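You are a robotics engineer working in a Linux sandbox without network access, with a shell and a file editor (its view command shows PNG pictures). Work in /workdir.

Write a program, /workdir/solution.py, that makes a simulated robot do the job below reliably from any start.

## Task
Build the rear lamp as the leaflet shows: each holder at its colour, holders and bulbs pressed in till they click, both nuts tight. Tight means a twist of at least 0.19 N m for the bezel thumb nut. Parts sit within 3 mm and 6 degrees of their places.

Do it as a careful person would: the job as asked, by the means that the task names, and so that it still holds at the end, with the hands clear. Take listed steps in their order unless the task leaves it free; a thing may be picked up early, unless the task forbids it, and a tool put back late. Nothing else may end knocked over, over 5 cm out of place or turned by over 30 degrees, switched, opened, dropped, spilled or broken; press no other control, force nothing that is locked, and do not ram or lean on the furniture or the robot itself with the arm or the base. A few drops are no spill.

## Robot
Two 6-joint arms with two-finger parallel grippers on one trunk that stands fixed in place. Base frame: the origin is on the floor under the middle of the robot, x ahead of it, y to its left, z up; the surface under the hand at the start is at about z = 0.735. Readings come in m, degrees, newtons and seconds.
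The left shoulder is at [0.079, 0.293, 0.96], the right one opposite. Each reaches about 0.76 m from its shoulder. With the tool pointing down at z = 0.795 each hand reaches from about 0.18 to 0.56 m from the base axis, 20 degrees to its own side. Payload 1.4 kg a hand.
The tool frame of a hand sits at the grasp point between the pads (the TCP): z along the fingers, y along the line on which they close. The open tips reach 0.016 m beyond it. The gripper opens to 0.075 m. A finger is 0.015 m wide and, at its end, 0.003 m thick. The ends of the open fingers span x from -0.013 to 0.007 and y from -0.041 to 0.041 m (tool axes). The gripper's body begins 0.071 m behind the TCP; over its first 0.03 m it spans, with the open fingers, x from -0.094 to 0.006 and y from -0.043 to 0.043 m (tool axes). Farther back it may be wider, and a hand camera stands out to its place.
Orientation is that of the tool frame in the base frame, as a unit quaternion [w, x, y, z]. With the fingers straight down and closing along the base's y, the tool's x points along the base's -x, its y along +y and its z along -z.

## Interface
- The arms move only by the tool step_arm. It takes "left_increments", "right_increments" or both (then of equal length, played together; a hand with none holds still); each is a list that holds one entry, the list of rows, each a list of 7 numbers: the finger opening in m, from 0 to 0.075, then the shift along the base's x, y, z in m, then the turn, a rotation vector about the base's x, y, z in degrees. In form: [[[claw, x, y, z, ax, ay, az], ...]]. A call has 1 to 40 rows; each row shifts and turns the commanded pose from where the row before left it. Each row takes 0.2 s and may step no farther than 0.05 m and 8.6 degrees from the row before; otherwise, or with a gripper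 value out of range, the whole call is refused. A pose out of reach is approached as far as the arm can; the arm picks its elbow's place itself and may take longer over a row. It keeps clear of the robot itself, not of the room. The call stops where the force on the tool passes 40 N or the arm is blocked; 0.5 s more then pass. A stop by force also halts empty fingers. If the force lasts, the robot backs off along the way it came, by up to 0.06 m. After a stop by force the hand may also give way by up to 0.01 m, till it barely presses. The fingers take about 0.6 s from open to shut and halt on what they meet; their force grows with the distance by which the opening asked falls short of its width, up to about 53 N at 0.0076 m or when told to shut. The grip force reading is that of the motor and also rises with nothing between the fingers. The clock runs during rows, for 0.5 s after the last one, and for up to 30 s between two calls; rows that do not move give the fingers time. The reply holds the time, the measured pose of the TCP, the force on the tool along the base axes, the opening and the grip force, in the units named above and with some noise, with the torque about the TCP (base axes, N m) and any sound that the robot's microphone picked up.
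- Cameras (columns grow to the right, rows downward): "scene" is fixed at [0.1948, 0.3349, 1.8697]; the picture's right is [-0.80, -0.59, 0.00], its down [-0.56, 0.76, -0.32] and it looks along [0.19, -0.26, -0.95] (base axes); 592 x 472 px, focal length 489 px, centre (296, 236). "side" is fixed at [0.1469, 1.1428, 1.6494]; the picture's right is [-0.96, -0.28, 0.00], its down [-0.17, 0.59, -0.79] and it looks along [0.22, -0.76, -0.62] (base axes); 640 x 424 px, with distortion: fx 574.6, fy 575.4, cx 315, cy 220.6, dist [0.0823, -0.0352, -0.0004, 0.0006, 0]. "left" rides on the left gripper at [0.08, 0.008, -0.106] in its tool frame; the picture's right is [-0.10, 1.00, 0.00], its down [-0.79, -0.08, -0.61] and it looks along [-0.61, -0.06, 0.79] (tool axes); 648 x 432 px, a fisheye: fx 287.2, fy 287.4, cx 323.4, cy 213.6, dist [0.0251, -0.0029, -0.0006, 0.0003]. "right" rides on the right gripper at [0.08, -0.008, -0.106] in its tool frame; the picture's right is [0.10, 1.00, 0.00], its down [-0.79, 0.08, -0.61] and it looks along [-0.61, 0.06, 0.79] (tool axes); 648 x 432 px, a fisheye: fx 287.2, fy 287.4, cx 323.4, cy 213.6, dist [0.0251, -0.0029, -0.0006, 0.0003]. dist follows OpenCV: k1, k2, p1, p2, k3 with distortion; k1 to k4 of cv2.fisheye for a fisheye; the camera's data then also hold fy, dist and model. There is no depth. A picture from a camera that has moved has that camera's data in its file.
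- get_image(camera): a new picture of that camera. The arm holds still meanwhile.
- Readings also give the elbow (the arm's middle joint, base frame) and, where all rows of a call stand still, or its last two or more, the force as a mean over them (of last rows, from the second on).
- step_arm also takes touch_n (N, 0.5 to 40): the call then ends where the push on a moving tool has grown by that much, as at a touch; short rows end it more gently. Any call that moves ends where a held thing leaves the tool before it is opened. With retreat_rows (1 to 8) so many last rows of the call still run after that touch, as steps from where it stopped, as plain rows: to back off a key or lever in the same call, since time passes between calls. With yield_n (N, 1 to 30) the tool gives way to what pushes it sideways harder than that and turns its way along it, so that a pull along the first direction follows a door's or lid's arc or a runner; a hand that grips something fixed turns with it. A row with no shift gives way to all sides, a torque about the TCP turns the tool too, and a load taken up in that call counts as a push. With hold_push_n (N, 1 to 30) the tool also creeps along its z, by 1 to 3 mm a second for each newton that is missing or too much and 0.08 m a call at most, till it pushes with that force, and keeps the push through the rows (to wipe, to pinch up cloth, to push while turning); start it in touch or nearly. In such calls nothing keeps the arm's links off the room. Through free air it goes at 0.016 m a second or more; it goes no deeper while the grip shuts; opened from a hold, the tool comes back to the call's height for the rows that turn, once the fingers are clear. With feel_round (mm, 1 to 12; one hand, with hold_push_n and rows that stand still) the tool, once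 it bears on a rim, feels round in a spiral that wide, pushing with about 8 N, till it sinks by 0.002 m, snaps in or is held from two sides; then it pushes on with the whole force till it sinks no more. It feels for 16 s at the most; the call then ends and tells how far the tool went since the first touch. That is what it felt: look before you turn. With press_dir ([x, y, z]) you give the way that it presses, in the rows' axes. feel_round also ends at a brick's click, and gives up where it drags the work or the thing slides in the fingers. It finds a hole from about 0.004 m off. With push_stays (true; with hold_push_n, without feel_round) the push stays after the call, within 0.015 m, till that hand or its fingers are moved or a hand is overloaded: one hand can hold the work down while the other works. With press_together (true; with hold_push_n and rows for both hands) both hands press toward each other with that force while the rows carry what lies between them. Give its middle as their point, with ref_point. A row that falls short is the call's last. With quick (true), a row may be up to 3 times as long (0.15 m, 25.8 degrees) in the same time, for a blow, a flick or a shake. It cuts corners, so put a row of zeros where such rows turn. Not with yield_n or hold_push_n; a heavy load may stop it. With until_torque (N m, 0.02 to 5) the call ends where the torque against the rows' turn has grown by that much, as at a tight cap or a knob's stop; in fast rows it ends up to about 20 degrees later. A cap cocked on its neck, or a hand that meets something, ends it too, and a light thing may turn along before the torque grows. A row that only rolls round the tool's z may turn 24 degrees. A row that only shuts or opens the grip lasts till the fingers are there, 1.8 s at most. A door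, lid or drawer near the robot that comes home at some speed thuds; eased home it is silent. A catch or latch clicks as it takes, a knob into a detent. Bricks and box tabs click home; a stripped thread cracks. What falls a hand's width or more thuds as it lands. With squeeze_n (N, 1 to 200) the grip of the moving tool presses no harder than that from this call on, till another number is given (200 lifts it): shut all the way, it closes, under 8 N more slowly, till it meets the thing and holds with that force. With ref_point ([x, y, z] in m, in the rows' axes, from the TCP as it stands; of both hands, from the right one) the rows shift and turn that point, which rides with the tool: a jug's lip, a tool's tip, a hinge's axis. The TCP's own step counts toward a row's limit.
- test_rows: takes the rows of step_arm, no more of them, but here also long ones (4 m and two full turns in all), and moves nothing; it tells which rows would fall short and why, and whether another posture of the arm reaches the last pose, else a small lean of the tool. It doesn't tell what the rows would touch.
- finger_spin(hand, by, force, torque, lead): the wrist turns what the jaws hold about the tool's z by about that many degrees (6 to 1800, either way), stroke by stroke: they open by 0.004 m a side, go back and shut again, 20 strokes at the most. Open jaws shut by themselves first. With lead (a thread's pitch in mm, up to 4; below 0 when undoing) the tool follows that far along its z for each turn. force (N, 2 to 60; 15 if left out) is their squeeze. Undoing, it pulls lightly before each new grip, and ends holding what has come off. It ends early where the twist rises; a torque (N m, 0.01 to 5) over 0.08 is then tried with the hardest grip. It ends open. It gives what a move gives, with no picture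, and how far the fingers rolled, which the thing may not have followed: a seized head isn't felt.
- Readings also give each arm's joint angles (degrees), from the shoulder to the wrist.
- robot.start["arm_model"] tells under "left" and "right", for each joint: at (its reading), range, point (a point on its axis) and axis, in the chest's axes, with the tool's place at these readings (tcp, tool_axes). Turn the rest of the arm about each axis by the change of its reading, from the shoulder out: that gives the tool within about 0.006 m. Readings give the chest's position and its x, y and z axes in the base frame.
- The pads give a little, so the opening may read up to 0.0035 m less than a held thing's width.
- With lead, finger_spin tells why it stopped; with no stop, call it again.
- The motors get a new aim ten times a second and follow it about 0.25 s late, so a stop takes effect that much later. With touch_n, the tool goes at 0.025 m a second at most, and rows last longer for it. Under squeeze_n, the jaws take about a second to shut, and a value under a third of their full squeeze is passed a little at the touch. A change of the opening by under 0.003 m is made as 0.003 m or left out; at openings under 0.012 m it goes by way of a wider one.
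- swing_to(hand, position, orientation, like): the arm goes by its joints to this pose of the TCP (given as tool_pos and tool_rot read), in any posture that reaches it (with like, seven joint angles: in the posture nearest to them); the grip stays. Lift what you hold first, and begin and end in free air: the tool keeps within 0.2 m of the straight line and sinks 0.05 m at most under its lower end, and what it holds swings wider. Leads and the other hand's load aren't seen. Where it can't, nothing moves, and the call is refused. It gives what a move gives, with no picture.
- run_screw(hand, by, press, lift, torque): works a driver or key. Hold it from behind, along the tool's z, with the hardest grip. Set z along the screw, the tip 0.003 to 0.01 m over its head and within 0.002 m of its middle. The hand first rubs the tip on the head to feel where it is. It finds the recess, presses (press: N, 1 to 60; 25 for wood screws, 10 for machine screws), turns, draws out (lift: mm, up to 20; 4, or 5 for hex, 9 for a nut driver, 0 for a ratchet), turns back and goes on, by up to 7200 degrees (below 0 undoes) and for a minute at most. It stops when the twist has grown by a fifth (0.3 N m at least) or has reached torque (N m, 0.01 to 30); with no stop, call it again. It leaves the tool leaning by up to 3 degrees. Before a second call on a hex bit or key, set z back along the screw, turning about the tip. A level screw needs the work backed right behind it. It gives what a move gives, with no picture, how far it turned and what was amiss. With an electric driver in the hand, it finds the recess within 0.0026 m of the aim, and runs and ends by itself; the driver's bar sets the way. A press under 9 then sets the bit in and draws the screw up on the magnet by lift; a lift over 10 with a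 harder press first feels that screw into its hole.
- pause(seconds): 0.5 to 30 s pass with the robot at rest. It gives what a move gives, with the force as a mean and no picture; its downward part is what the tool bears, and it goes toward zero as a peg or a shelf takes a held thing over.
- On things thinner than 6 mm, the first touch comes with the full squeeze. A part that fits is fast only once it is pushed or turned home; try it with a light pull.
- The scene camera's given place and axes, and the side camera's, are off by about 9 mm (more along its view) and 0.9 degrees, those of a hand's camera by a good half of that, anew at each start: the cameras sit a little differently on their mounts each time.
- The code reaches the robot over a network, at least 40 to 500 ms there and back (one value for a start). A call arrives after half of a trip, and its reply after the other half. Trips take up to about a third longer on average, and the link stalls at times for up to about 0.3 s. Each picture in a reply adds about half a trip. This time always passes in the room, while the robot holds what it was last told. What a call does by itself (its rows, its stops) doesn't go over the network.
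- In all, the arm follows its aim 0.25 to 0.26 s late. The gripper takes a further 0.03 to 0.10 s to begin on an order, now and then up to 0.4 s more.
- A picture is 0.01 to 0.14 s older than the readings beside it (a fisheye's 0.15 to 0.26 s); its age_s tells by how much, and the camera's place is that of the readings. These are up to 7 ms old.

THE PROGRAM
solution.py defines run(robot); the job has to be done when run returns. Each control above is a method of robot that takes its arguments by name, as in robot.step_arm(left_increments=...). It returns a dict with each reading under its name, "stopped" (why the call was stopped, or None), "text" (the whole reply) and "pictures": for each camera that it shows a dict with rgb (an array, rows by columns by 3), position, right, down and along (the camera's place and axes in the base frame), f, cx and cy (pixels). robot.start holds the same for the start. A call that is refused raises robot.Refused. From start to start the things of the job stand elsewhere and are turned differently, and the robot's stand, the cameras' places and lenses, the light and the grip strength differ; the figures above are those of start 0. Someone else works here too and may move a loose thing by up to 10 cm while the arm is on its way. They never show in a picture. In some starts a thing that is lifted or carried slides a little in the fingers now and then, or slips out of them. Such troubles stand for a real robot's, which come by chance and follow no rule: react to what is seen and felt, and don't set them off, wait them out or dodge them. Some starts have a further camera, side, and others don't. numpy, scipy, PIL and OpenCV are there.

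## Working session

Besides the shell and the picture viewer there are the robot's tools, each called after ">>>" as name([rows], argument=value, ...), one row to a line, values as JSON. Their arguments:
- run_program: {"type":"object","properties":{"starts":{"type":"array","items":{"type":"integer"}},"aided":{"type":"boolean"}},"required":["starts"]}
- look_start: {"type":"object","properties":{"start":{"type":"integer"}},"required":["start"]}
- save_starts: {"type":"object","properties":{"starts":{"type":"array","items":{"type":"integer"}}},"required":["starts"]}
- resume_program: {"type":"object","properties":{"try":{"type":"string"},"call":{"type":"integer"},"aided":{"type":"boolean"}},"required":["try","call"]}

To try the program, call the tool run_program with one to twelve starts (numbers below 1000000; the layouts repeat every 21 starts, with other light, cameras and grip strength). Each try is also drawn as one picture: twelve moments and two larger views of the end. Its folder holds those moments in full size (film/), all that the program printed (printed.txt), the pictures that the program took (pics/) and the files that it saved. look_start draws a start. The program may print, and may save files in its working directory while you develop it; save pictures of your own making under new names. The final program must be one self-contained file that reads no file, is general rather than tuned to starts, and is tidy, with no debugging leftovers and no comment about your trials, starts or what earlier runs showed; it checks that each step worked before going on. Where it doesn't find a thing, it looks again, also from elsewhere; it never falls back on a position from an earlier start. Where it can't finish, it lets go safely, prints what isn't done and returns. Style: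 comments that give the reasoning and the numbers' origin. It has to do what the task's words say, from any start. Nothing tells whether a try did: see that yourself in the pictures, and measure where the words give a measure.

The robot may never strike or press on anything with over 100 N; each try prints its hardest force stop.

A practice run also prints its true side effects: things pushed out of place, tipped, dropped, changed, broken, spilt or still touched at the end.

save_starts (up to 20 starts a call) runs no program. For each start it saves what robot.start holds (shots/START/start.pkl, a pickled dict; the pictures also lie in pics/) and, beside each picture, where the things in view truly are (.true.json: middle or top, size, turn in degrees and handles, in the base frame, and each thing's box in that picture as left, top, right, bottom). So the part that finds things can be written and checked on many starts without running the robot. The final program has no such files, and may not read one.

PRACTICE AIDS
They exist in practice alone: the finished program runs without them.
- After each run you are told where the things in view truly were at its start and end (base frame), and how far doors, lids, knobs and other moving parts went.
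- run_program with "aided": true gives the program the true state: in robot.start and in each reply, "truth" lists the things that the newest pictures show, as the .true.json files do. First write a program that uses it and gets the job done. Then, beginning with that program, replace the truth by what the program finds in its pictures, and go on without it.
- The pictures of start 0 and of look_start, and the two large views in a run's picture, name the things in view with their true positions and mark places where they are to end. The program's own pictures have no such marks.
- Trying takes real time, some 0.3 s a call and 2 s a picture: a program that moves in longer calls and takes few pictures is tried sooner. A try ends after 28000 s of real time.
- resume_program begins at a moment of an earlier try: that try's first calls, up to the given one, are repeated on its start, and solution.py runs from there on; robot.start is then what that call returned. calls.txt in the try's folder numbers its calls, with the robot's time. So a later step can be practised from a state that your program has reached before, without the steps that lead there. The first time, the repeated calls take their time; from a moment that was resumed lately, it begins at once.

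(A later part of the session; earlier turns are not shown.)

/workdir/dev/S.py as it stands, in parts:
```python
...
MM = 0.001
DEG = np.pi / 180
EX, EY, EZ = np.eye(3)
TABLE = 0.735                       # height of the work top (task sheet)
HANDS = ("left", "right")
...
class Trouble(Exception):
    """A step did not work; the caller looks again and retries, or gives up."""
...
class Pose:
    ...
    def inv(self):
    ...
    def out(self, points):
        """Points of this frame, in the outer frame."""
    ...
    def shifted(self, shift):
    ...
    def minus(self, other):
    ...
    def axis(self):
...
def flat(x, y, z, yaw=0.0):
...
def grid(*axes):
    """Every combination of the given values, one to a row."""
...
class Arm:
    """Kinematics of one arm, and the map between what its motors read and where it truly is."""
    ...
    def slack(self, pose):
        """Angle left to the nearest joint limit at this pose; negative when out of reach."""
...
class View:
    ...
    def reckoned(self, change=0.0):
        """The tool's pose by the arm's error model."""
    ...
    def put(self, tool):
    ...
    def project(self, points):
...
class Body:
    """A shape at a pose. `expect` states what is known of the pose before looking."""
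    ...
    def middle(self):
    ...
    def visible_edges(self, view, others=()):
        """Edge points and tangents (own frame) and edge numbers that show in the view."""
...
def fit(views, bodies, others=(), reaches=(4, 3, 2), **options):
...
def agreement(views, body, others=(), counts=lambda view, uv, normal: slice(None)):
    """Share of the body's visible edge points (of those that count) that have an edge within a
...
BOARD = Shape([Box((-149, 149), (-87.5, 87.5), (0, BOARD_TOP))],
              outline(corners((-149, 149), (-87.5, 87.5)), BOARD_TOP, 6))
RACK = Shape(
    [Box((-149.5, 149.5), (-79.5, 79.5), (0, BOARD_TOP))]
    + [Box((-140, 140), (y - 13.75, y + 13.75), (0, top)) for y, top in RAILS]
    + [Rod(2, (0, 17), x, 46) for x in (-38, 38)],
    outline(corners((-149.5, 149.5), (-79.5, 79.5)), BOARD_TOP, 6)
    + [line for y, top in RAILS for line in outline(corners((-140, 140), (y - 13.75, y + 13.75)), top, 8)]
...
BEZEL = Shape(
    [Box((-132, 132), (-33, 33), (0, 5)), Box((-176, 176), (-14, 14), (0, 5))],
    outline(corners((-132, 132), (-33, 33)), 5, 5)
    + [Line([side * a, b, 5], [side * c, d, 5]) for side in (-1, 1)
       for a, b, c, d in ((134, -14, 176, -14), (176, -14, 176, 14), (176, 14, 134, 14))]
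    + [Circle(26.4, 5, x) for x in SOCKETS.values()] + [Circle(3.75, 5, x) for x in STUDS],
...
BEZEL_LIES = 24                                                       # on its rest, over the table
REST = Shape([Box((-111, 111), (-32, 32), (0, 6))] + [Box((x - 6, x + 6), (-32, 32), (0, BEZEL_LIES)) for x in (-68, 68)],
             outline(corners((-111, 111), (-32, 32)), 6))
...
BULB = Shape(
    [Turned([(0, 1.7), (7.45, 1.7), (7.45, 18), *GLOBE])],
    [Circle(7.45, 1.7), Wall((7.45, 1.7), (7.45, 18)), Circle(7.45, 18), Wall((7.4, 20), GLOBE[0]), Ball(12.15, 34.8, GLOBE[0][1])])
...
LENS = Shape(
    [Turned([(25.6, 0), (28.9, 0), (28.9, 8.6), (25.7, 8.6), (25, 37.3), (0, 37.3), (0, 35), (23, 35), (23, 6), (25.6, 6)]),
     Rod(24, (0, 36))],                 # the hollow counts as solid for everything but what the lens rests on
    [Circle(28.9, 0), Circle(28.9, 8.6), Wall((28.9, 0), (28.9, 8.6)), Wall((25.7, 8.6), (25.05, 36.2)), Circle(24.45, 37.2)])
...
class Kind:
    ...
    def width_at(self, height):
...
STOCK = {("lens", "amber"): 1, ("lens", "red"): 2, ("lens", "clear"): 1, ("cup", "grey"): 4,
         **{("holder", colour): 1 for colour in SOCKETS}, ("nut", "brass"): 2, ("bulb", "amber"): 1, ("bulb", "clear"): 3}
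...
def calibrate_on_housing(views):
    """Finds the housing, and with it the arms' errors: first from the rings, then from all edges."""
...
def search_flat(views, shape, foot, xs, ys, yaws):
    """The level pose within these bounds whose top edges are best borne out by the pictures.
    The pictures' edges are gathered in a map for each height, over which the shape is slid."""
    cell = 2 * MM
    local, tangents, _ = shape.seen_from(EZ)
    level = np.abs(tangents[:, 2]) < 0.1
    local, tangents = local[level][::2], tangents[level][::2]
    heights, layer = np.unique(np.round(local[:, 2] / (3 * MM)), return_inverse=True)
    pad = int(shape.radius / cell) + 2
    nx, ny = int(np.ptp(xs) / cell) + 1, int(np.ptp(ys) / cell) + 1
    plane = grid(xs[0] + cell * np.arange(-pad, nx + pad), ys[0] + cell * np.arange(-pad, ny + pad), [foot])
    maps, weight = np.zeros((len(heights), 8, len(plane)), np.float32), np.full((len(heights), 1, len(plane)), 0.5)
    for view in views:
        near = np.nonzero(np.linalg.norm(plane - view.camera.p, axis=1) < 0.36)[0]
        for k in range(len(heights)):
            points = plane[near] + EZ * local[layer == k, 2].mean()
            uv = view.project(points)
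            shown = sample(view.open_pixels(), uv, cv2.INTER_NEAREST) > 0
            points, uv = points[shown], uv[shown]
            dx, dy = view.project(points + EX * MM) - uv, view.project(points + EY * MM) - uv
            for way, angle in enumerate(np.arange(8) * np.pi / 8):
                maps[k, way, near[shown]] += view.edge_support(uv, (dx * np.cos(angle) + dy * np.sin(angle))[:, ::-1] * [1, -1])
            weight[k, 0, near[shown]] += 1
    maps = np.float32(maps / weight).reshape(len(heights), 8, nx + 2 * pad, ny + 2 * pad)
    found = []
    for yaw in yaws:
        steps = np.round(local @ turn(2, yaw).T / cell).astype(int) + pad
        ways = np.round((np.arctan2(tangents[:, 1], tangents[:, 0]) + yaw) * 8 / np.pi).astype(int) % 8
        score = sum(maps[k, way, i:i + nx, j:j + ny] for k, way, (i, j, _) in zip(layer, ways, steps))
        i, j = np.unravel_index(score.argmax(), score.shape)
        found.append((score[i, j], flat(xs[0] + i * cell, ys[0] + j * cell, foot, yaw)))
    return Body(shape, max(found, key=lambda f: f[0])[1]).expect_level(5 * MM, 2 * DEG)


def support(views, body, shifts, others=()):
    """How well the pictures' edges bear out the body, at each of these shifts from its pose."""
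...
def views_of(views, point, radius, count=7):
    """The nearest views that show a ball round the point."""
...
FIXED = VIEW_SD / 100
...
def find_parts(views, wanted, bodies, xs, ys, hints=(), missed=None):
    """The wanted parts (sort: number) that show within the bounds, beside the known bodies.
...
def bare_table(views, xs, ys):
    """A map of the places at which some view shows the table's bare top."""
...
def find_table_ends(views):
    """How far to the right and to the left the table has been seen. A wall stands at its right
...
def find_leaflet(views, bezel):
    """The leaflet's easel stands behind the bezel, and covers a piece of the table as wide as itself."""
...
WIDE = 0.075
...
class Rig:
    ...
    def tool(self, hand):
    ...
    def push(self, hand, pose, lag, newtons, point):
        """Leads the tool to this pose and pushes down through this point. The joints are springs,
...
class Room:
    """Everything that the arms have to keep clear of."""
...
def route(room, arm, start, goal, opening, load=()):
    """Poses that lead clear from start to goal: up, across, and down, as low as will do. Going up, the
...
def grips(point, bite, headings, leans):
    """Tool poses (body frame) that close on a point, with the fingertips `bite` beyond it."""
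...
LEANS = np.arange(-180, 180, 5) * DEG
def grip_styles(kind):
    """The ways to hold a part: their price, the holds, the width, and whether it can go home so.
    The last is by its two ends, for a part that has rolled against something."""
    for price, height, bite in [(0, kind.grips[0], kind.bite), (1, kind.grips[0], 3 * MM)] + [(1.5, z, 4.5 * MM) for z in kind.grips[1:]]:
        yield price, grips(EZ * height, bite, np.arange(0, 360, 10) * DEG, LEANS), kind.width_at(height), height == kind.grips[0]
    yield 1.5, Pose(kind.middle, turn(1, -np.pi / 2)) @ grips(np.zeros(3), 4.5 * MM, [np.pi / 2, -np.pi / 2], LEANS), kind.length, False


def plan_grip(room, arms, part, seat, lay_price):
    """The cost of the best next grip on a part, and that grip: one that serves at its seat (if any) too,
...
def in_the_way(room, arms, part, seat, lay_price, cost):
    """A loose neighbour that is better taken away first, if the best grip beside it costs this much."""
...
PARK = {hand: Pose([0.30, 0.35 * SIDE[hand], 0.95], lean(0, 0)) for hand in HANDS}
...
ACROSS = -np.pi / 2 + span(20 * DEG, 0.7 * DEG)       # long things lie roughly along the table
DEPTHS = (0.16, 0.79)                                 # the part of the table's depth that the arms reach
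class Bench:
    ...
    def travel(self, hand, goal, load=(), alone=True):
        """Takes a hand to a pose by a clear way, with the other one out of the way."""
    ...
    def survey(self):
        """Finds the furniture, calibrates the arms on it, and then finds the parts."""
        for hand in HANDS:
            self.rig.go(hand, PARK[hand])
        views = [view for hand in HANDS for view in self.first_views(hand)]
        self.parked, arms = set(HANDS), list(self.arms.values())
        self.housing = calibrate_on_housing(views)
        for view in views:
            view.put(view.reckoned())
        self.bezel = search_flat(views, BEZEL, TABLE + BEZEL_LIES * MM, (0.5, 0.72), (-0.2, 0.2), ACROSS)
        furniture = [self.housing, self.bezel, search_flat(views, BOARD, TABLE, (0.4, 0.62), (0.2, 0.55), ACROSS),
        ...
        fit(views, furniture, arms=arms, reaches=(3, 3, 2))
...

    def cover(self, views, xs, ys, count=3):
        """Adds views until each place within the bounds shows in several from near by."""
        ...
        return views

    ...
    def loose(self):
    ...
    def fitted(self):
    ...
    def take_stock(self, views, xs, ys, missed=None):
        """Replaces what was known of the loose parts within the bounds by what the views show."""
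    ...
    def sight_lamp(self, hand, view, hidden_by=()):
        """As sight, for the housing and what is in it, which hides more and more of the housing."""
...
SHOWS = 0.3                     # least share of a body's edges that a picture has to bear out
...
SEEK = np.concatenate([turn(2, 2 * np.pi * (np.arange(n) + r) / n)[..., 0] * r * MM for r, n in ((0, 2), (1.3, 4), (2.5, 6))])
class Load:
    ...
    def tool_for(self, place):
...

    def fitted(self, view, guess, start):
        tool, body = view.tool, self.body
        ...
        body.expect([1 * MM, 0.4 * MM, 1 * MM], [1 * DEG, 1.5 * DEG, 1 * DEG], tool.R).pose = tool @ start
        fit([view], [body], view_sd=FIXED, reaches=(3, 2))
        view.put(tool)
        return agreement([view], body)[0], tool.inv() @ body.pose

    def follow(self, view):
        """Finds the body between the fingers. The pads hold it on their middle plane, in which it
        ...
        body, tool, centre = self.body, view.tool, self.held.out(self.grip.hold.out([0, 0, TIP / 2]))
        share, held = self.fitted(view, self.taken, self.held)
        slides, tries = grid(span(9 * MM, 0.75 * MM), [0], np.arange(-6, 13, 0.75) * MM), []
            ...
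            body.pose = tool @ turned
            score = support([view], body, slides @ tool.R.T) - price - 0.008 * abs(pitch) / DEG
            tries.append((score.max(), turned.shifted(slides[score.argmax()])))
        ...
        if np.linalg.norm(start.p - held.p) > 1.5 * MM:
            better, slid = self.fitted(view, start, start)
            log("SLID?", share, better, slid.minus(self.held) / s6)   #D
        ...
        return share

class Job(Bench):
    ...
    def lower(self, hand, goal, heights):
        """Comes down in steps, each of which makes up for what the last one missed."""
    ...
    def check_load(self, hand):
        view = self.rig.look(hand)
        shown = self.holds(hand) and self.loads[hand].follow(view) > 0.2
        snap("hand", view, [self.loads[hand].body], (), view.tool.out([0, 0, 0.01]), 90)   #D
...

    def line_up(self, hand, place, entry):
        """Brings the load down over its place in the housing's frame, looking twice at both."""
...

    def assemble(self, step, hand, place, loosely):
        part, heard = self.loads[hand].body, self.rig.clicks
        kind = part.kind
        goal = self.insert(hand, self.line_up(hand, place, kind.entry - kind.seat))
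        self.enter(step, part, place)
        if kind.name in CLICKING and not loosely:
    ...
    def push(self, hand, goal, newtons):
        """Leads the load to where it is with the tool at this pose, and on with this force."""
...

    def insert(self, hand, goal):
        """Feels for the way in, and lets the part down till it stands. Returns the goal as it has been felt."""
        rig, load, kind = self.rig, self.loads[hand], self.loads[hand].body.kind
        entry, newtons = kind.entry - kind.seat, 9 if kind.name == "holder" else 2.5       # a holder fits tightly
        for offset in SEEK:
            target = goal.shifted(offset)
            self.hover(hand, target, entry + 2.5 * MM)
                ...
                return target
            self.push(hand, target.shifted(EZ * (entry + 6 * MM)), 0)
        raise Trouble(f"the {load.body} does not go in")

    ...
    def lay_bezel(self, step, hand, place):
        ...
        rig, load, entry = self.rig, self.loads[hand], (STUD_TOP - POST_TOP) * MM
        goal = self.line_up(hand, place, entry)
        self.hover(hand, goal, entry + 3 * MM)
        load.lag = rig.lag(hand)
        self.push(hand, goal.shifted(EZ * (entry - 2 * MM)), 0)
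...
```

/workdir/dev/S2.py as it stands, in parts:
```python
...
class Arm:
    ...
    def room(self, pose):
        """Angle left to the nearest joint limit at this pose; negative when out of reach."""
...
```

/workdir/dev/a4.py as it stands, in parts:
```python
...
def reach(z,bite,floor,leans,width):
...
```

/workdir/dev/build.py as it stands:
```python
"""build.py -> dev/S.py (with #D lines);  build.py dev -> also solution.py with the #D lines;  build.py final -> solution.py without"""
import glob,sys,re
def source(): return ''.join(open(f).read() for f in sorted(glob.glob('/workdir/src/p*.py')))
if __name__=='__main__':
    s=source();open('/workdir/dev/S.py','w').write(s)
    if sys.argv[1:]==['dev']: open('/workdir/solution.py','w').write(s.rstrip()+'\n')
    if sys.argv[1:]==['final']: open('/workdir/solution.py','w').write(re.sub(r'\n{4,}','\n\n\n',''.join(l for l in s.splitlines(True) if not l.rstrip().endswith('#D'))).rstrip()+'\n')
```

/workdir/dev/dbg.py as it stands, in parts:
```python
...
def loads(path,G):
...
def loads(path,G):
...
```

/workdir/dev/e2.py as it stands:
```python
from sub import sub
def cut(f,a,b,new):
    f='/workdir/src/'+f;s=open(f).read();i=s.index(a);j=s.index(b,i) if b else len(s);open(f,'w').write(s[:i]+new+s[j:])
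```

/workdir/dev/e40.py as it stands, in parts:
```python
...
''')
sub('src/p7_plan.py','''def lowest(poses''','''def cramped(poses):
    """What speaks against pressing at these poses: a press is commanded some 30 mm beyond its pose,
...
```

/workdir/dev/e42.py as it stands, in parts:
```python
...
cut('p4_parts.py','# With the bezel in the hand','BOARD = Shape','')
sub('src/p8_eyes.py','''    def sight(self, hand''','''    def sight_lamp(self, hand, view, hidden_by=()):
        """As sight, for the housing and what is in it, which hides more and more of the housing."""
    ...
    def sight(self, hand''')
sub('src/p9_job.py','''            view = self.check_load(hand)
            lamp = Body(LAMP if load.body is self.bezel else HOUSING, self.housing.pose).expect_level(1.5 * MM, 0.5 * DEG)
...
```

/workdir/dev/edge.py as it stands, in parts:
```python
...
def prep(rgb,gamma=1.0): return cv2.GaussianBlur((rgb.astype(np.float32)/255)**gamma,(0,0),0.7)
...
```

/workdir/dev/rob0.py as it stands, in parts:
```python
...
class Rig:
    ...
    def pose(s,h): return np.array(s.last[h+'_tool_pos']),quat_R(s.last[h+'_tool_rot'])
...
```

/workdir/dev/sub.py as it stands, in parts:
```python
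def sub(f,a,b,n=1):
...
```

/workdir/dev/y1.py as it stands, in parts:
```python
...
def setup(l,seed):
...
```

View /workdir/tmp/m.png

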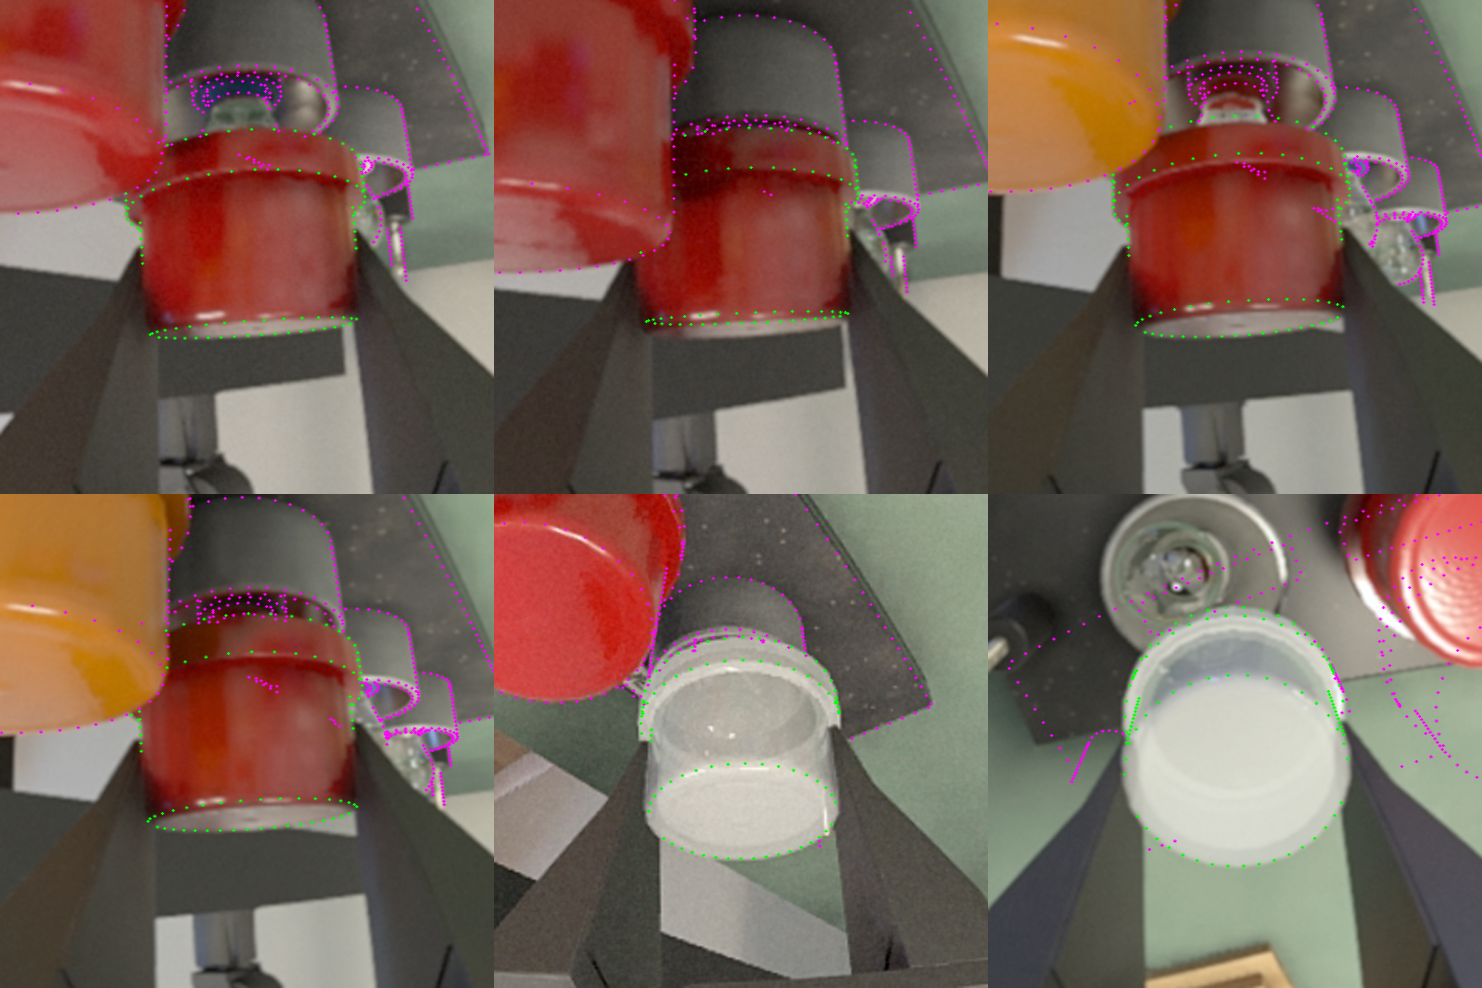

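```bash
cd /workdir/dev && cat > e43.py <<'EOF'
from e2 import *
f='src/p9_job.py'
sub(f,'''    def fitted(self, view, guess, start):''','''    def fitted(self, view, others, guess, start):''')
sub(f,'''        fit([view], [body], view_sd=FIXED, reaches=(3, 2))
        view.put(tool)
        return agreement([view], body)[0], tool.inv() @ body.pose

    def follow(self, view):''','''        fit([view], [body], others, (3, 2), view_sd=FIXED)
        view.put(tool)
        return agreement([view], body, others)[0], tool.inv() @ body.pose

    def follow(self, view, others):''')
sub(f,'self.fitted(view, self.taken, self.held)','self.fitted(view, others, self.taken, self.held)')
sub(f,'self.fitted(view, start, start)','self.fitted(view, others, start, start)')
sub(f,'support([view], body, slides @ tool.R.T) - price','support([view], body, slides @ tool.R.T, others) - price')
sub(f,'.follow(view) > 0.2','.follow(view, self.fitted()) > 0.2')
cut('p9_job.py','    def line_up(','    def assemble(','''    def take_aim(self, hand, place):
        """Looks at the load and the lamp. Returns the tool's pose for the load's place in the housing's frame."""
        load = self.loads[hand]
        if self.sight_lamp(hand, self.check_load(hand), [load.body]) < SHOWS:
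            raise Trouble("the housing is no longer where it was")
        return load.tool_for(self.housing.pose @ place)

    def line_up(self, hand, place, entry):
        """Brings the load down over its place, taking aim twice: for a lens, first from over its bulb."""
        load = self.loads[hand]
        goal, first = load.tool_for(self.housing.pose @ place), entry + (34 if load.body.shape is LENS else 16) * MM
        self.travel(hand, goal.shifted(EZ * (first + 15 * MM)), load.skin)
        for height in (first, entry + 7 * MM):
            self.lower(hand, goal.shifted(EZ * height), (0,))
            goal = self.take_aim(hand, place)
        return goal

''')
sub(f,'''        goal = self.insert(hand, self.line_up(hand, place, kind.entry - kind.seat))
''','''        goal = self.insert(hand, place)
''')
sub(f,'''    def insert(self, hand, goal):
        """Feels for the way in, and lets the part down till it stands. Returns the goal as it has been felt."""''','''    def insert(self, hand, place):
        """Feels for the way in, and lets the part down till it stands. Returns the tool's pose for the
        part's place, as it has been felt."""''')
sub(f,'''        for offset in SEEK:
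            target''','''        goal = self.line_up(hand, place, entry)
        for offset in SEEK:
            target''')
sub(f,'''            self.push(hand, target.shifted(EZ * (entry + 6 * MM)), 0)
        raise''','''            self.push(hand, target.shifted(EZ * (entry + 8 * MM)), 0)
            goal = self.take_aim(hand, place)
        raise''')
cut('p8_eyes.py','        self.parked, arms = set(HANDS)','    def cover(','''        self.parked, self.housing = set(HANDS), calibrate_on_housing(views)
        self.find_furniture(views)
        self.room.ends = find_table_ends(views)
        self.find_furniture(self.cover(views, (0.36, 0.69), self.room.ends + [0.09, -0.09]))
        self.take_stock(views, DEPTHS, self.room.ends + [0.02, -0.02])

    def find_furniture(self, views):
        """The bezel lies behind the housing, with the board to their left and the rack to their right."""
        for view in views:
            view.put(view.reckoned())
        self.bezel = search_flat(views, BEZEL, TABLE + BEZEL_LIES * MM, (0.5, 0.72), (-0.2, 0.2), ACROSS)
        furniture = [self.housing, self.bezel, search_flat(views, BOARD, TABLE, (0.4, 0.62), (0.2, 0.55), ACROSS),
                     search_flat(views, RACK, TABLE, (0.4, 0.62), (-0.55, -0.2), np.r_[ACROSS, ACROSS + np.pi])]
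        fit(views, furniture, arms=list(self.arms.values()), reaches=(4, 3, 2))
        rest = Body(REST, flat(*self.bezel.pose.p[:2], TABLE, self.bezel.pose.yaw))
        self.room.bodies = furniture + [find_leaflet(views, self.bezel), rest]
        log("furniture", len(views), self.room.ends, [((b.pose.p[:2] * 1000).round(), round(b.pose.yaw / DEG)) for b in self.room.bodies[:5]], np.std([v.tool.minus(v.reckoned()) for v in views], 0) / s6, [float(round(agreement(views[::2], b)[0], 2)) for b in furniture])   #D

''')
sub('src/p5_find.py','''    found = []
    for yaw in yaws:
''','''    bare = bare_table(views, *axes) * (shape in (BOARD, RACK))
    found = []
    for yaw in yaws:
''')
sub('src/p5_find.py','''    plane = grid(xs[0] + cell * np.arange(-pad, nx + pad), ys[0] + cell * np.arange(-pad, ny + pad), [foot])
''','''    axes = xs[0] + cell * np.arange(-pad, nx + pad), ys[0] + cell * np.arange(-pad, ny + pad)
    plane = grid(*axes, [foot])
''')
sub('src/p5_find.py','''        score = sum(maps[k, way, i:i + nx, j:j + ny] for k, way, (i, j, _) in zip(layer, ways, steps))
''','''        score = sum(maps[k, way, i:i + nx, j:j + ny] for k, way, (i, j, _) in zip(layer, ways, steps))
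        score -= sum(bare[i:i + nx, j:j + ny] for i, j, _ in np.int_(0.85 * (steps[::2] - pad) + pad))
''')
sub('src/p5_find.py','''    The pictures' edges are gathered in a map for each height, over which the shape is slid."""''','''    The pictures' edges are gathered in a map for each height, over which the shape is slid.
    Board and rack cannot lie where the bare table has been seen."""''')
EOF
python3 e43.py; python3 build.py; cat prep.py; cat > a8.py <<'EOF'
import S,dbg,sys,glob,time,re
from S import *
S.log=lambda *a:print('  ',re.sub(r'\s+',' ',' '.join(map(str,a))).replace('array',''),flush=True)
for s in sys.argv[1:]:
    if '_' in s:
        f=min(glob.glob(f'/workdir/runs/{s}/stock/*.pkl'),key=lambda f:int(f.split('/')[-1][:-4]));V=dbg.loads(f,vars(S))[0]
    else:
        import prep;V=prep.load(int(s))['V']
    arms={v.arm.hand:v.arm for v in V}
    for a in arms.values(): a.error=Arm.ERROR_MEAN.copy()
    for v in V: v.put(v.reckoned())
    b=Bench.__new__(Bench);b.arms=arms;b.room=Room();print(s);t=time.process_time()
    b.housing=calibrate_on_housing(V[:20]);b.find_furniture(V[:20]);b.room.ends=find_table_ends(V[:20]);b.find_furniture(V);t1=time.process_time()-t
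    F=find_parts(V,STOCK,b.room.bodies,DEPTHS,b.room.ends+[.02,-.02]);print('   parts',len(F),'least',sorted((round(float(p.merit),2),str(p)) for p in F)[:2],'cpu',round(t1),round(time.process_time()-t))
EOF
export OMP_NUM_THREADS=1 OPENBLAS_NUM_THREADS=1; (python3 a8.py 034_start213 034_start214 034_start215 034_start216 > ../tmp/o1.txt 2>&1 &  python3 a8.py 034_start217 034_start218 034_start219 034_start220 > ../tmp/o2.txt 2>&1; wait); cat ../tmp/o1.txt ../tmp/o2.txt
```

```text
from lab import *
import lab,glob,json
def load(s):
    d=pickle.load(open(f'/workdir/tmp/data/{s}.pkl','rb'))
    for v in d['V']: v.rgb=cv2.imdecode(v.rgb,1);v.cache={}
    T=json.load(open(f'/workdir/shots/{s%21}/pics/000_scene.true.json'))['things'];d['T']=T
    d['B']=[Body(sh,b.pose) for sh,b in zip((HOUSING,BOARD,RACK,BEZEL,LEAFLET,REST),d['B'])]
    return d
if __name__=='__main__':
  lab.OUT=open('/dev/null','w')
  for f in sorted(glob.glob(f'/workdir/runs/{sys.argv[1]}_start*/state.pkl')):
    s=int(f.split('start')[1].split('/')[0]);d=pickle.load(open(f,'rb'));V=d['V'];g=d['g'];png=[v.rgb for v in V]
    for v in V: v.rgb=cv2.imdecode(v.rgb,1)
    t=time.time()
    try: B=furnish(g,V)
    except Trouble as e: print(s,e);continue
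    T={t['name']:t for t in json.load(open(f'/workdir/shots/{s%21}/pics/000_scene.true.json'))['things']}
    print(s,round(time.time()-t),'res',(np.array([v.tool.minus(v.reckoned()) for v in V])/s6).std(0),[float(round(agreement(V[::3],b,B)[0],2)) for b in B],'dH',(B[0].pose.p-T['rear lamp housing']['centre'])[:2]*1000,'dZ',(B[3].pose.p-T['lamp bezel']['centre'])[:2]*1000,flush=True)
    for v,p in zip(V,png): v.rgb=p;v.cache={}
    pickle.dump(dict(g=g,V=V,B=B),open(f'/workdir/tmp/data/{s}.pkl','wb'))
034_start213
   furniture 20 [-0.55 0.55] [(([498., 118.]), -89), (([630., 132.]), -85), (([518., 481.]), -91), (([ 537., -246.]), -89), (([708., 212.]), -87)] [1.11 1.26 0.76 0.04 0.11 0.15] [0.88, 0.85, 0.58, 0.8]
   furniture 71 [-0.57 0.8 ] [(([498., 119.]), -89), (([630., 132.]), -85), (([519., 482.]), -91), (([ 536., -246.]), -89), (([712., 212.]), -87)] [0.86 1.07 0.68 0.08 0.09 0.15] [0.88, 0.81, 0.61, 0.76]
   parts 18 least [(0.67, 'clear bulb'), (0.67, 'clear bulb')] cpu 25 84
034_start214
   furniture 20 [-0.55 0.55] [(([496., 79.]), -93), (([624., 51.]), -88), (([540., 426.]), -90), (([ 533., -303.]), -92), (([710., -65.]), -84)] [0.65 1.03 0.38 0.05 0.1 0.14] [0.88, 0.86, 0.73, 0.82]
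   furniture 70 [-0.62 0.74] [(([496., 80.]), -93), (([624., 52.]), -88), (([540., 426.]), -90), (([ 533., -302.]), -92), (([710., -64.]), -84)] [0.6 0.9 0.42 0.07 0.09 0.11] [0.89, 0.84, 0.69, 0.83]
   parts 18 least [(0.76, 'amber bulb'), (0.77, 'clear bulb')] cpu 27 85
034_start215
   furniture 20 [-0.55 0.55] [(([463., 47.]), -86), (([574., 51.]), -90), (([494., 425.]), -90), (([ 484., -304.]), -90), (([700., 91.]), -95)] [0.68 1.35 0.54 0.06 0.11 0.18] [0.88, 0.88, 0.69, 0.89]
   furniture 67 [-0.62 0.74] [(([463., 47.]), -86), (([574., 51.]), -90), (([494., 425.]), -90), (([ 484., -304.]), -90), (([704., 91.]), -95)] [0.6 1. 0.49 0.07 0.08 0.12] [0.87, 0.84, 0.64, 0.87]
   parts 18 least [(0.67, 'clear lens'), (0.74, 'amber bulb')] cpu 25 86
034_start216
   furniture 20 [-0.55 0.55] [(([489., 80.]), -91), (([601., 71.]), -88), (([531., 426.]), -90), (([ 520., -305.]), -90), (([699., 75.]), -88)] [0.81 1.06 0.68 0.11 0.1 0.2 ] [0.85, 0.87, 0.9, 0.4]
   furniture 67 [-0.62 0.75] [(([488., 80.]), -91), (([601., 70.]), -88), (([531., 425.]), -90), (([ 520., -304.]), -90), (([699., 78.]), -89)] [0.69 0.91 0.55 0.09 0.09 0.16] [0.84, 0.76, 0.75, 0.55]
   parts 18 least [(0.63, 'clear bulb'), (0.67, 'brass nut')] cpu 25 81
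034_start217
   furniture 20 [-0.55 0.55] [(([449., 128.]), -92), (([562., 112.]), -90), (([482., 476.]), -90), (([ 477., -253.]), -90), (([624., 16.]), -90)] [0.7 0.9 0.36 0.05 0.08 0.13] [0.9, 0.85, 0.89, 0.86]
   furniture 68 [-0.57 0.8 ] [(([448., 128.]), -92), (([562., 111.]), -90), (([482., 476.]), -90), (([ 476., -253.]), -90), (([624., 15.]), -89)] [0.59 0.92 0.39 0.05 0.08 0.11] [0.88, 0.83, 0.74, 0.85]
   parts 18 least [(0.63, 'grey cup'), (0.71, 'clear bulb')] cpu 24 86
034_start218
   furniture 20 [-0.55 0.55] [(([448., -25.]), 98), (([599., -22.]), -89), (([488., 335.]), -89), (([ 504., -397.]), -85), (([685., 30.]), -95)] [0.56 1.05 0.68 0.11 0.13 0.12] [0.9, 0.84, 0.89, 0.86]
   furniture 62 [-0.71 0.66] [(([448., -25.]), 98), (([599., -22.]), -89), (([488., 336.]), -89), (([ 504., -396.]), -85), (([685., 30.]), -95)] [0.55 0.85 0.63 0.07 0.1 0.1 ] [0.89, 0.78, 0.77, 0.84]
   parts 18 least [(0.76, 'clear bulb'), (0.77, 'amber bulb')] cpu 25 83
034_start219
   furniture 20 [-0.55 0.55] [(([463., 66.]), -86), (([606., 64.]), -89), (([546., 435.]), -89), (([ 533., -286.]), -87), (([704., 76.]), -90)] [0.73 0.9 0.43 0.08 0.14 0.12] [0.84, 0.81, 0.81, 0.71]
   furniture 68 [-0.62 0.75] [(([463., 67.]), -86), (([606., 64.]), -89), (([546., 436.]), -89), (([ 533., -286.]), -87), (([704., 76.]), -89)] [0.52 0.8 0.42 0.06 0.1 0.12] [0.85, 0.83, 0.7, 0.71]
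   parts 18 least [(0.62, 'clear bulb'), (0.67, 'amber bulb')] cpu 25 89
034_start220
   furniture 20 [-0.55 0.55] [(([503., 15.]), -88), (([633., 3.]), -82), (([537., 380.]), -90), (([ 533., -349.]), -90), (([ 723., -105.]), -89)] [0.64 1. 0.35 0.06 0.08 0.13] [0.88, 0.86, 0.88, 0.87]
   furniture 70 [-0.67 0.7 ] [(([503., 14.]), -88), (([633., 2.]), -82), (([537., 380.]), -90), (([ 532., -349.]), -90), (([ 727., -106.]), -89)] [0.6 0.82 0.4 0.05 0.08 0.11] [0.89, 0.85, 0.73, 0.83]
   parts 18 least [(0.69, 'grey cup'), (0.71, 'clear bulb')] cpu 26 80
```

```bash
cd /workdir/dev && cat > a9.py <<'EOF'
import S,dbg,sys,glob,time,re
from S import *
s=sys.argv[1]
f=min(glob.glob(f'/workdir/runs/{s}/stock/*.pkl'),key=lambda f:int(f.split('/')[-1][:-4]));a=dbg.loads(f,vars(S));V=a[0];B=a[2]
r=[b for b in B if b.shape is RACK][0];print(r.pose.p,r.pose.yaw/DEG)
ims=[]
for v in views_of(V,r.middle,0.1,4):
    kk=1.2;im=(255*(v.rgb/255)**0.7).astype(np.uint8)
    im=cv2.resize(im,None,fx=kk,fy=kk,interpolation=cv2.INTER_CUBIC)
    l,t,_=r.visible_edges(v,B)
    for u in (v.project(r.pose.out(l))+0.5)*kk-0.5: cv2.circle(im,(int(u[0]*8),int(u[1]*8)),7,(255,0,255),-1,cv2.LINE_AA,3)
    ims.append(im)
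cv2.imwrite('/workdir/tmp/m.png',np.vstack([np.hstack(ims[i:i+2]) for i in (0,2)])[...,::-1])
EOF
python3 a9.py 034_start216
```

```text
[ 0.52 -0.31  0.73] -90.31760017336825
```

View /workdir/tmp/m.png

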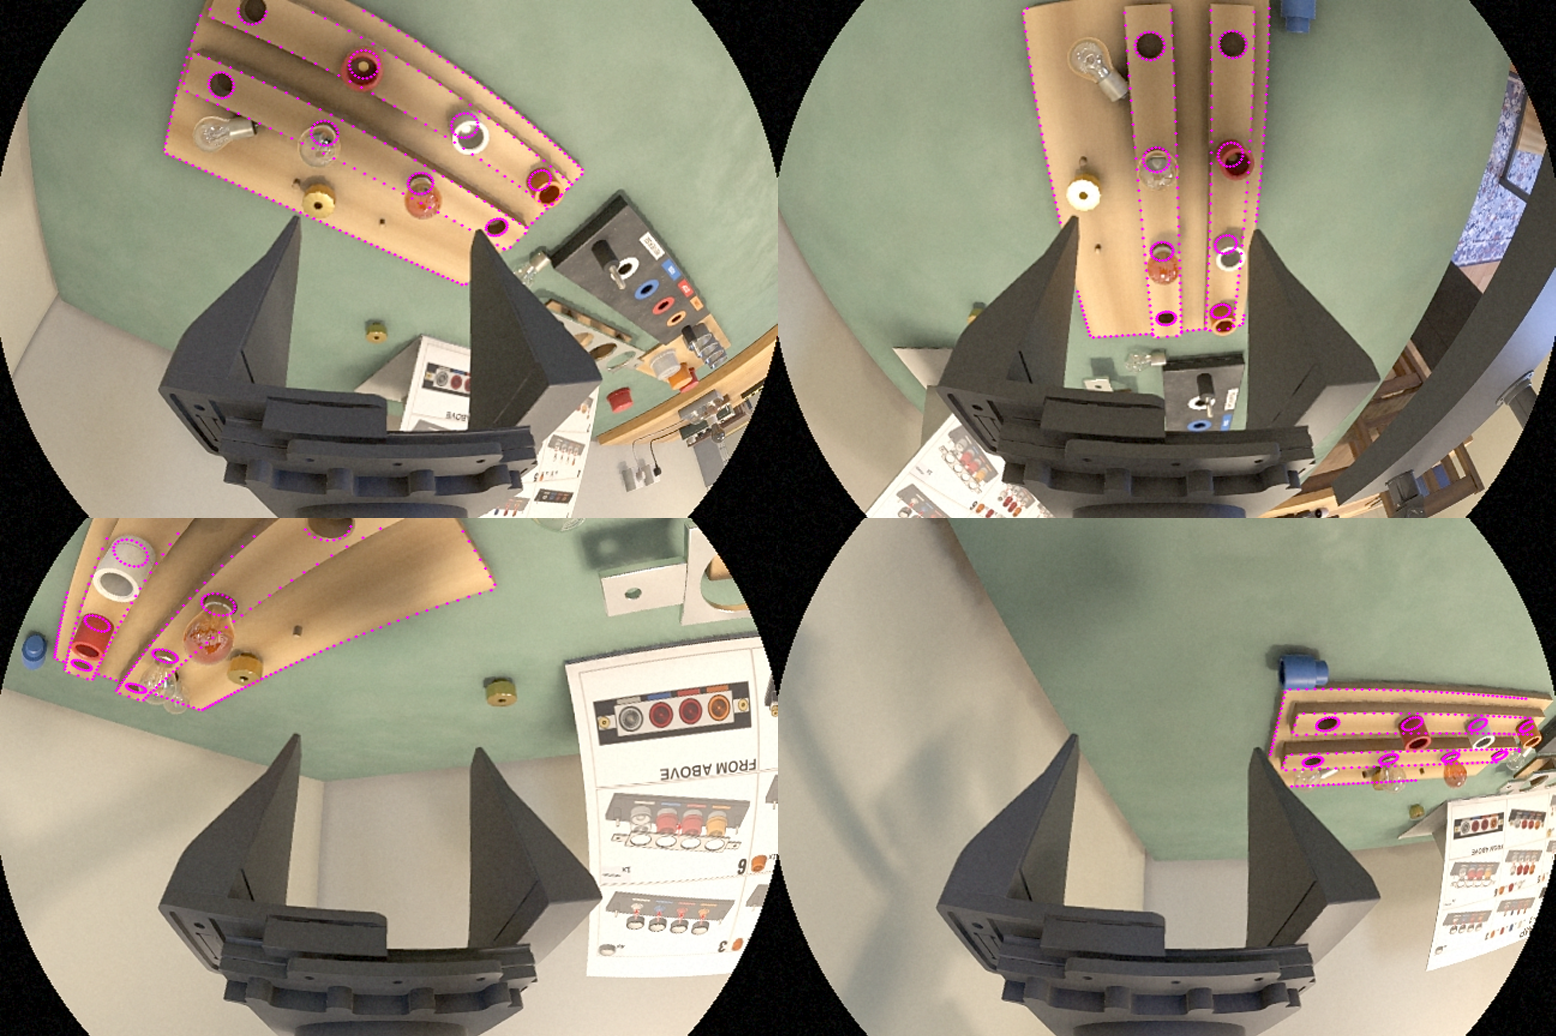

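```bash
cd /workdir/dev && cat > e44.py <<'EOF'
from e2 import *
sub('src/p7_plan.py','''    The last is by its two ends, for a part that has rolled against something."""
    for price, height, bite in [(0, kind.grips[0], kind.bite), (1, kind.grips[0], 3 * MM)] + [(1.5, z, 4.5 * MM) for z in kind.grips[1:]]:
        yield price, grips(EZ * height, bite, np.arange(0, 360, 10) * DEG, LEANS), kind.width_at(height), height == kind.grips[0]
''','''    The last two are by its ends, for a part that has rolled against something, and by its very top
    with the hand leaning as far as it can, for one that stands at the end of the arm's reach."""
    headings, top = np.arange(0, 360, 10) * DEG, kind.grips[0] if kind.shape is BULB else kind.length - 4 * MM
    for price, height, bite in [(0, kind.grips[0], kind.bite), (1, kind.grips[0], 3 * MM)] + [(1.5, z, 4.5 * MM) for z in kind.grips[1:]]:
        yield price, grips(EZ * height, bite, headings, LEANS), kind.width_at(height), height == kind.grips[0]
''')
sub('src/p7_plan.py','''[np.pi / 2, -np.pi / 2], LEANS), kind.length, False
''','''[np.pi / 2, -np.pi / 2], LEANS), kind.length, False
    yield 20, grips(EZ * top, 1 * MM, headings, np.linspace(30, 65, len(LEANS)) * DEG), kind.width_at(top), False
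''')
EOF
python3 e44.py; python3 build.py; export OMP_NUM_THREADS=1 OPENBLAS_NUM_THREADS=1; cat > a10.py <<'EOF'
import S,dbg,sys,pickle,time
from S import *
S.log=print
job=dbg.loads('/workdir/runs/034_start220/ck/688.pkl',vars(S))
room=job.room;room.shunned=[];arms=list(job.arms.values());arm=arms[0]
part=[p for p in job.loose() if p.sort[0]=='cup'][0]
seat=job.housing.pose@flat(.102,0,part.kind.seat)
t=time.time();c,g=plan_grip(room,arms,part,seat,7);print(c,time.time()-t,in_the_way(room,arms,part,seat,7,c))
if g:
    P=part.pose@g.hold;print(arm.slack(P)/DEG,[p.p for p in route(room,arm,PARK['left'],P.shifted(EZ*.055),WIDE)],arm.slack(P.shifted(EZ*.055))/DEG)
print([(str(b),b.middle) for b in job.loose() if b.middle[1]>0])
EOF
python3 a10.py;  (python3 y1.py 0 1 2 3 4 5 6 7 8 9 10 > ../tmp/o1.txt 2>&1 &  python3 y1.py 11 12 13 14 15 16 17 18 19 20 > ../tmp/o2.txt 2>&1; wait); cat ../tmp/o1.txt ../tmp/o2.txt | cut -c1-330
```

```text
grip grey cup left cost 30.17045326480872 tilt 54.2084146527722 width 50.40000379085541 opening 61.4000037908554
grip grey cup left cost 26.523919586819087 tilt 53.203939579872376 width 50.40000379085541 opening 61.4000037908554
30.17045326480872 0.30855488777160645 None
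3.329911903848376 [array([0.75, 0.31, 0.82])] 1.7330048845914168
[('red lens', array([0.6 , 0.52, 0.76])), ('red lens', array([0.47, 0.35, 0.76])), ('clear lens', array([0.58, 0.34, 0.76])), ('amber lens', array([0.58, 0.42, 0.76])), ('grey cup', array([0.76, 0.31, 0.75]))]
0 22s holder:rlay9w30 rstand7 rhome0 | holder:rstand7 rhome0 | holder:rstand6 rhome0 | bulb:rlay9w15 rloose3 | bulb:rlay9w15 rloose3 | bezel:acrossinf web2 slack9 across0 slack40 | nut:rstand3 lhome0
1 25s holder:rlay8 rstand5 rhome0 | holder:rstand6 rhome0 | holder:rlay10w30 rstand6 rhome0 | cup:[inf clear red lens lstand3 ] lhome3 | bulb:rlay25w45 rloose5 | bezel:acrossinf web2 slack11 across0 slack42 | nut:rstand9 lhome0
2 20s holder:rstand8 rhome0 | holder:rstand5 rhome0 | bulb:rloose10 | bulb:rlay11w15 rloose3 | bezel:across0 slack6 | nut:rstand3 lhome0
3 22s holder:rstand6 rhome0 | holder:rlay8 rstand5 rhome0 | bulb:rlay10 rloose3 | bulb:rloose8 | bezel:acrossinf web1 slack12 across0 slack43 | nut:rstand3 lhome0 | nut:rstand4 rhome0
4 23s holder:rlay10 rstand5 rhome0 | holder:rlay8 rstand6 rhome0 | bulb:rloose5 | bulb:rlay13w15 rloose5 | lens:lhome3 | bezel:acrossinf web2 slack13 across0 slack42 | nut:rstand3 lhome0 | nut:rstand3 rhome0
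5 25s holder:rlay8 rstand6 rhome0 | holder:rstand9 rhome0 | holder:rlay8 rstand5 rhome0 | bulb:rloose14 | bezel:acrossinf web1 slack8 across0 slack17 | nut:rstand3 lhome0
6 16s holder:rstand9 rhome0 | bulb:rloose4 | bulb:rlay8 rloose3 | lens:lhome3 | bezel:acrossinf web1 slack11 across0 slack45 | nut:rstand8 lhome0
7 17s holder:rstand5 rhome0 | holder:rstand6 rhome0 | holder:rstand5 rhome0 | bulb:rloose8 | bezel:across0 slack7 | nut:rstand3 lhome0 | nut:rstand3 rhome0
8 17s holder:rstand6 rhome0 | holder:rstand5 rhome0 | bulb:rloose6 | bulb:rloose9 | bulb:rlay8 rloose3 | bezel:acrossinf web2 slack9 across0 slack38 | nut:rstand3 lhome0
9 12s holder:rstand6 rhome0 | bulb:rloose5 | lens:lstand5 lhome0 | bezel:acrossinf web1 slack13 across0 slack45 | nut:rstand3 lhome0 | nut:rstand3 rhome0
10 18s holder:lstand6 lhome0 | holder:rstand5 rhome0 | bulb:rloose11 | bezel:acrossinf web2 slack14 across0 slack43 | nut:rstand4 lhome0 | nut:rlay7 rstand5 rhome0
11 18s holder:rstand6 rhome0 | holder:rstand5 rhome0 | holder:rstand6 rhome0 | bulb:rlay8 rloose3 | lens:lstand5 lhome0 | lens:lhome3 | bezel:acrossinf web1 slack7 across0 slack46 | nut:rstand3 lhome0 | nut:rstand4 rhome0
12 16s holder:rstand6 rhome0 | holder:rstand5 rhome0 | bulb:rlay10 rloose3 | bulb:rloose5 | lens:lhome3 | lens:lhome3 | bezel:acrossinf web1 slack5 across0 slack46 | nut:rstand3 lhome0
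13 28s holder:rlay8 rstand5 rhome0 | holder:rstand6 rhome0 | holder:rstand5 rhome0 | bulb:rloose10 | bulb:rlay8 rloose3 | bulb:rloose8 | bulb:FAIL(no grip) | bezel:acrossinf web1 slack11 across0 slack44 | nut:rstand3 lhome0 | nut:rstand3 rhome0
14 26s holder:rlay8 rstand5 rhome0 | holder:rlay9w30 rstand5 rhome0 | bulb:rloose5 | bulb:rlay9 rloose3 | bulb:rloose3 | bezel:acrossinf web1 slack5 across0 slack21 | nut:rstand6 lhome0
15 17s holder:lstand6 lhome0 | holder:rstand5 rhome0 | bulb:rlay13w45 rloose3 | bulb:rloose5 | bezel:acrossinf web2 slack12 across0 slack41 | nut:rstand3 lhome0 | nut:rstand4 rhome0
16 28s holder:lstand7 lhome0 | holder:rlay9w30 rstand6 rhome0 | holder:rstand4 rhome0 | bulb:rloose12 | bulb:rlay14 rloose3 | bulb:rlay8 rloose5 | bezel:acrossinf web2 slack9 across0 slack41 | nut:rstand3 lhome0 | nut:rstand3 rhome0
17 17s holder:rstand5 rhome0 | bulb:rloose8 | bulb:rlay8 rloose3 | lens:lhome3 | bezel:acrossinf web1 slack11 across0 slack45 | nut:rstand4 lhome0 | nut:rstand3 rhome0
18 25s holder:lstand6 lhome0 | holder:rlay8 rstand5 rhome0 | holder:rlay9w30 rstand5 rhome0 | bulb:rloose7 | lens:lhome3 | bezel:acrossinf web1 slack12 across0 slack42 | nut:rstand3 lhome0
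19 19s holder:rstand5 rhome0 | holder:rstand5 rhome0 | bulb:rlay8 rloose3 | bulb:rlay9w15 rloose3 | bulb:rloose3 | bezel:acrossinf web2 slack11 across0 slack43 | nut:rstand4 lhome0 | nut:rstand6 rhome0
20 16s holder:rlay10 rstand5 rhome0 | bulb:rlay10 rloose3 | bezel:acrossinf web1 slack8 across0 slack45 | nut:rstand3 lhome0 | (('nut', 'brass') missing)
```

```bash
cd /workdir/dev && export OMP_NUM_THREADS=1 OPENBLAS_NUM_THREADS=1; cp -r ../tmp/layout ../tmp/layout_bak; python3 - <<'EOF'
import y1,json
from S import *
room,arms,B=y1.setup(13,0)
for b in room.bodies:
    if isinstance(b,Part) and b.sort[0] in('bulb','nut'): print(b,b.middle*1000,np.arccos(b.pose.axis[2])/DEG)
for t in json.load(open('/workdir/shots/13/pics/000_scene.true.json'))['things']:
    if 'bulb' in t['name'] and 'holder' not in t['name']: print(t['name'],t['centre'])
EOF
ls -d ../runs/*202; grep -E "found.*bulb|grip.*bulb" ../runs/*202/out.txt | cut -c1-160| head -20; (python3 x4.py 0 > ../tmp/o1.txt 2>&1 &  python3 x4.py 1 > ../tmp/o2.txt 2>&1 &) ; sleep 1
```

```text
brass nut [ 632.74 -254.89  743.38] 0.19643427249681022
brass nut [ 635.1  -327.11  743.25] 0.16430522832018177
amber bulb [ 570.23 -282.75  754.49] 81.05939262287316
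clear bulb [ 511.65 -111.94  745.82] 81.00983062301245
clear bulb [ 577.92 -362.87  754.7 ] 80.97419254743463
clear bulb [690.78 164.64 745.84] 81.01160008990175
amber flasher bulb [0.564, -0.292, 0.754]
clear signal bulb [0.509, -0.462, 0.749]
clear signal bulb [0.571, -0.371, 0.754]
../runs/030_start202
../runs/031_start202
../runs/032_start202
../runs/030_start202/out.txt:[161]   found clear bulb [ 513.09 -111.72  745.8 ] tilt 80.89 merit 0.74
../runs/030_start202/out.txt:[161]   found amber bulb [ 569.97 -282.81  754.46] tilt 81.10 merit 0.73
../runs/030_start202/out.txt:[161]   found clear bulb [ 577.68 -364.02  754.55] tilt 80.99 merit 0.72
../runs/030_start202/out.txt:[161]   found clear bulb [ 518.68 -454.73  748.33] tilt 96.77 merit 0.68
../runs/030_start202/out.txt:[229]   found clear bulb [ 513.16 -111.49  745.75] tilt 81.00 merit 0.74 [ 0.07  0.23 -0.05]
../runs/030_start202/out.txt:[994]   found clear bulb [ 513.49 -110.86  745.42] tilt 81.17 merit 0.75 [-64.19 253.17  -9.13]
../runs/030_start202/out.txt:[994]   found clear bulb [ 577.59 -363.43  754.4 ] tilt 81.07 merit 0.72 [-0.1   0.59 -0.15]
../runs/030_start202/out.txt:[994]   found clear bulb [ 518.69 -455.87  748.1 ] tilt 97.72 merit 0.71 [-58.99 -91.84  -6.45]
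../runs/030_start202/out.txt:[994]   found amber bulb [ 570.18 -282.49  754.36] tilt 81.14 merit 0.66 [ 0.21  0.32 -0.1 ]
../runs/030_start202/out.txt:[1332]   found clear bulb [ 513.51 -110.33  745.55] tilt 81.09 merit 0.76 [0.02 0.53 0.12]
../runs/030_start202/out.txt:[1332]   found clear bulb [ 577.73 -363.48  754.53] tilt 80.98 merit 0.70 [  64.24 -252.62    9.11]
../runs/030_start202/out.txt:[1332]   found amber bulb [ 570.19 -282.15  754.56] tilt 81.11 merit 0.69 [0.01 0.35 0.2 ]
../runs/030_start202/out.txt:[1332]   found clear bulb [ 518.78 -456.02  747.69] tilt 99.22 merit 0.62 [   5.3  -345.16    2.27]
../runs/030_start202/out.txt:[1625]   found clear bulb [ 513.74 -111.02  745.35] tilt 81.10 merit 0.77 [ 0.23 -0.69 -0.19]
../runs/030_start202/out.txt:[1625]   found clear bulb [ 579.13 -362.89  754.74] tilt 80.73 merit 0.75 [  65.62 -252.56    9.2 ]
../runs/030_start202/out.txt:[1625]   found clear bulb [ 518.89 -455.74  747.46] tilt 99.91 merit 0.68 [   5.38 -345.42    1.91]
../runs/030_start202/out.txt:[1625]   found amber bulb [ 570.32 -281.63  754.38] tilt 81.21 merit 0.66 [ 0.14  0.52 -0.18]
```

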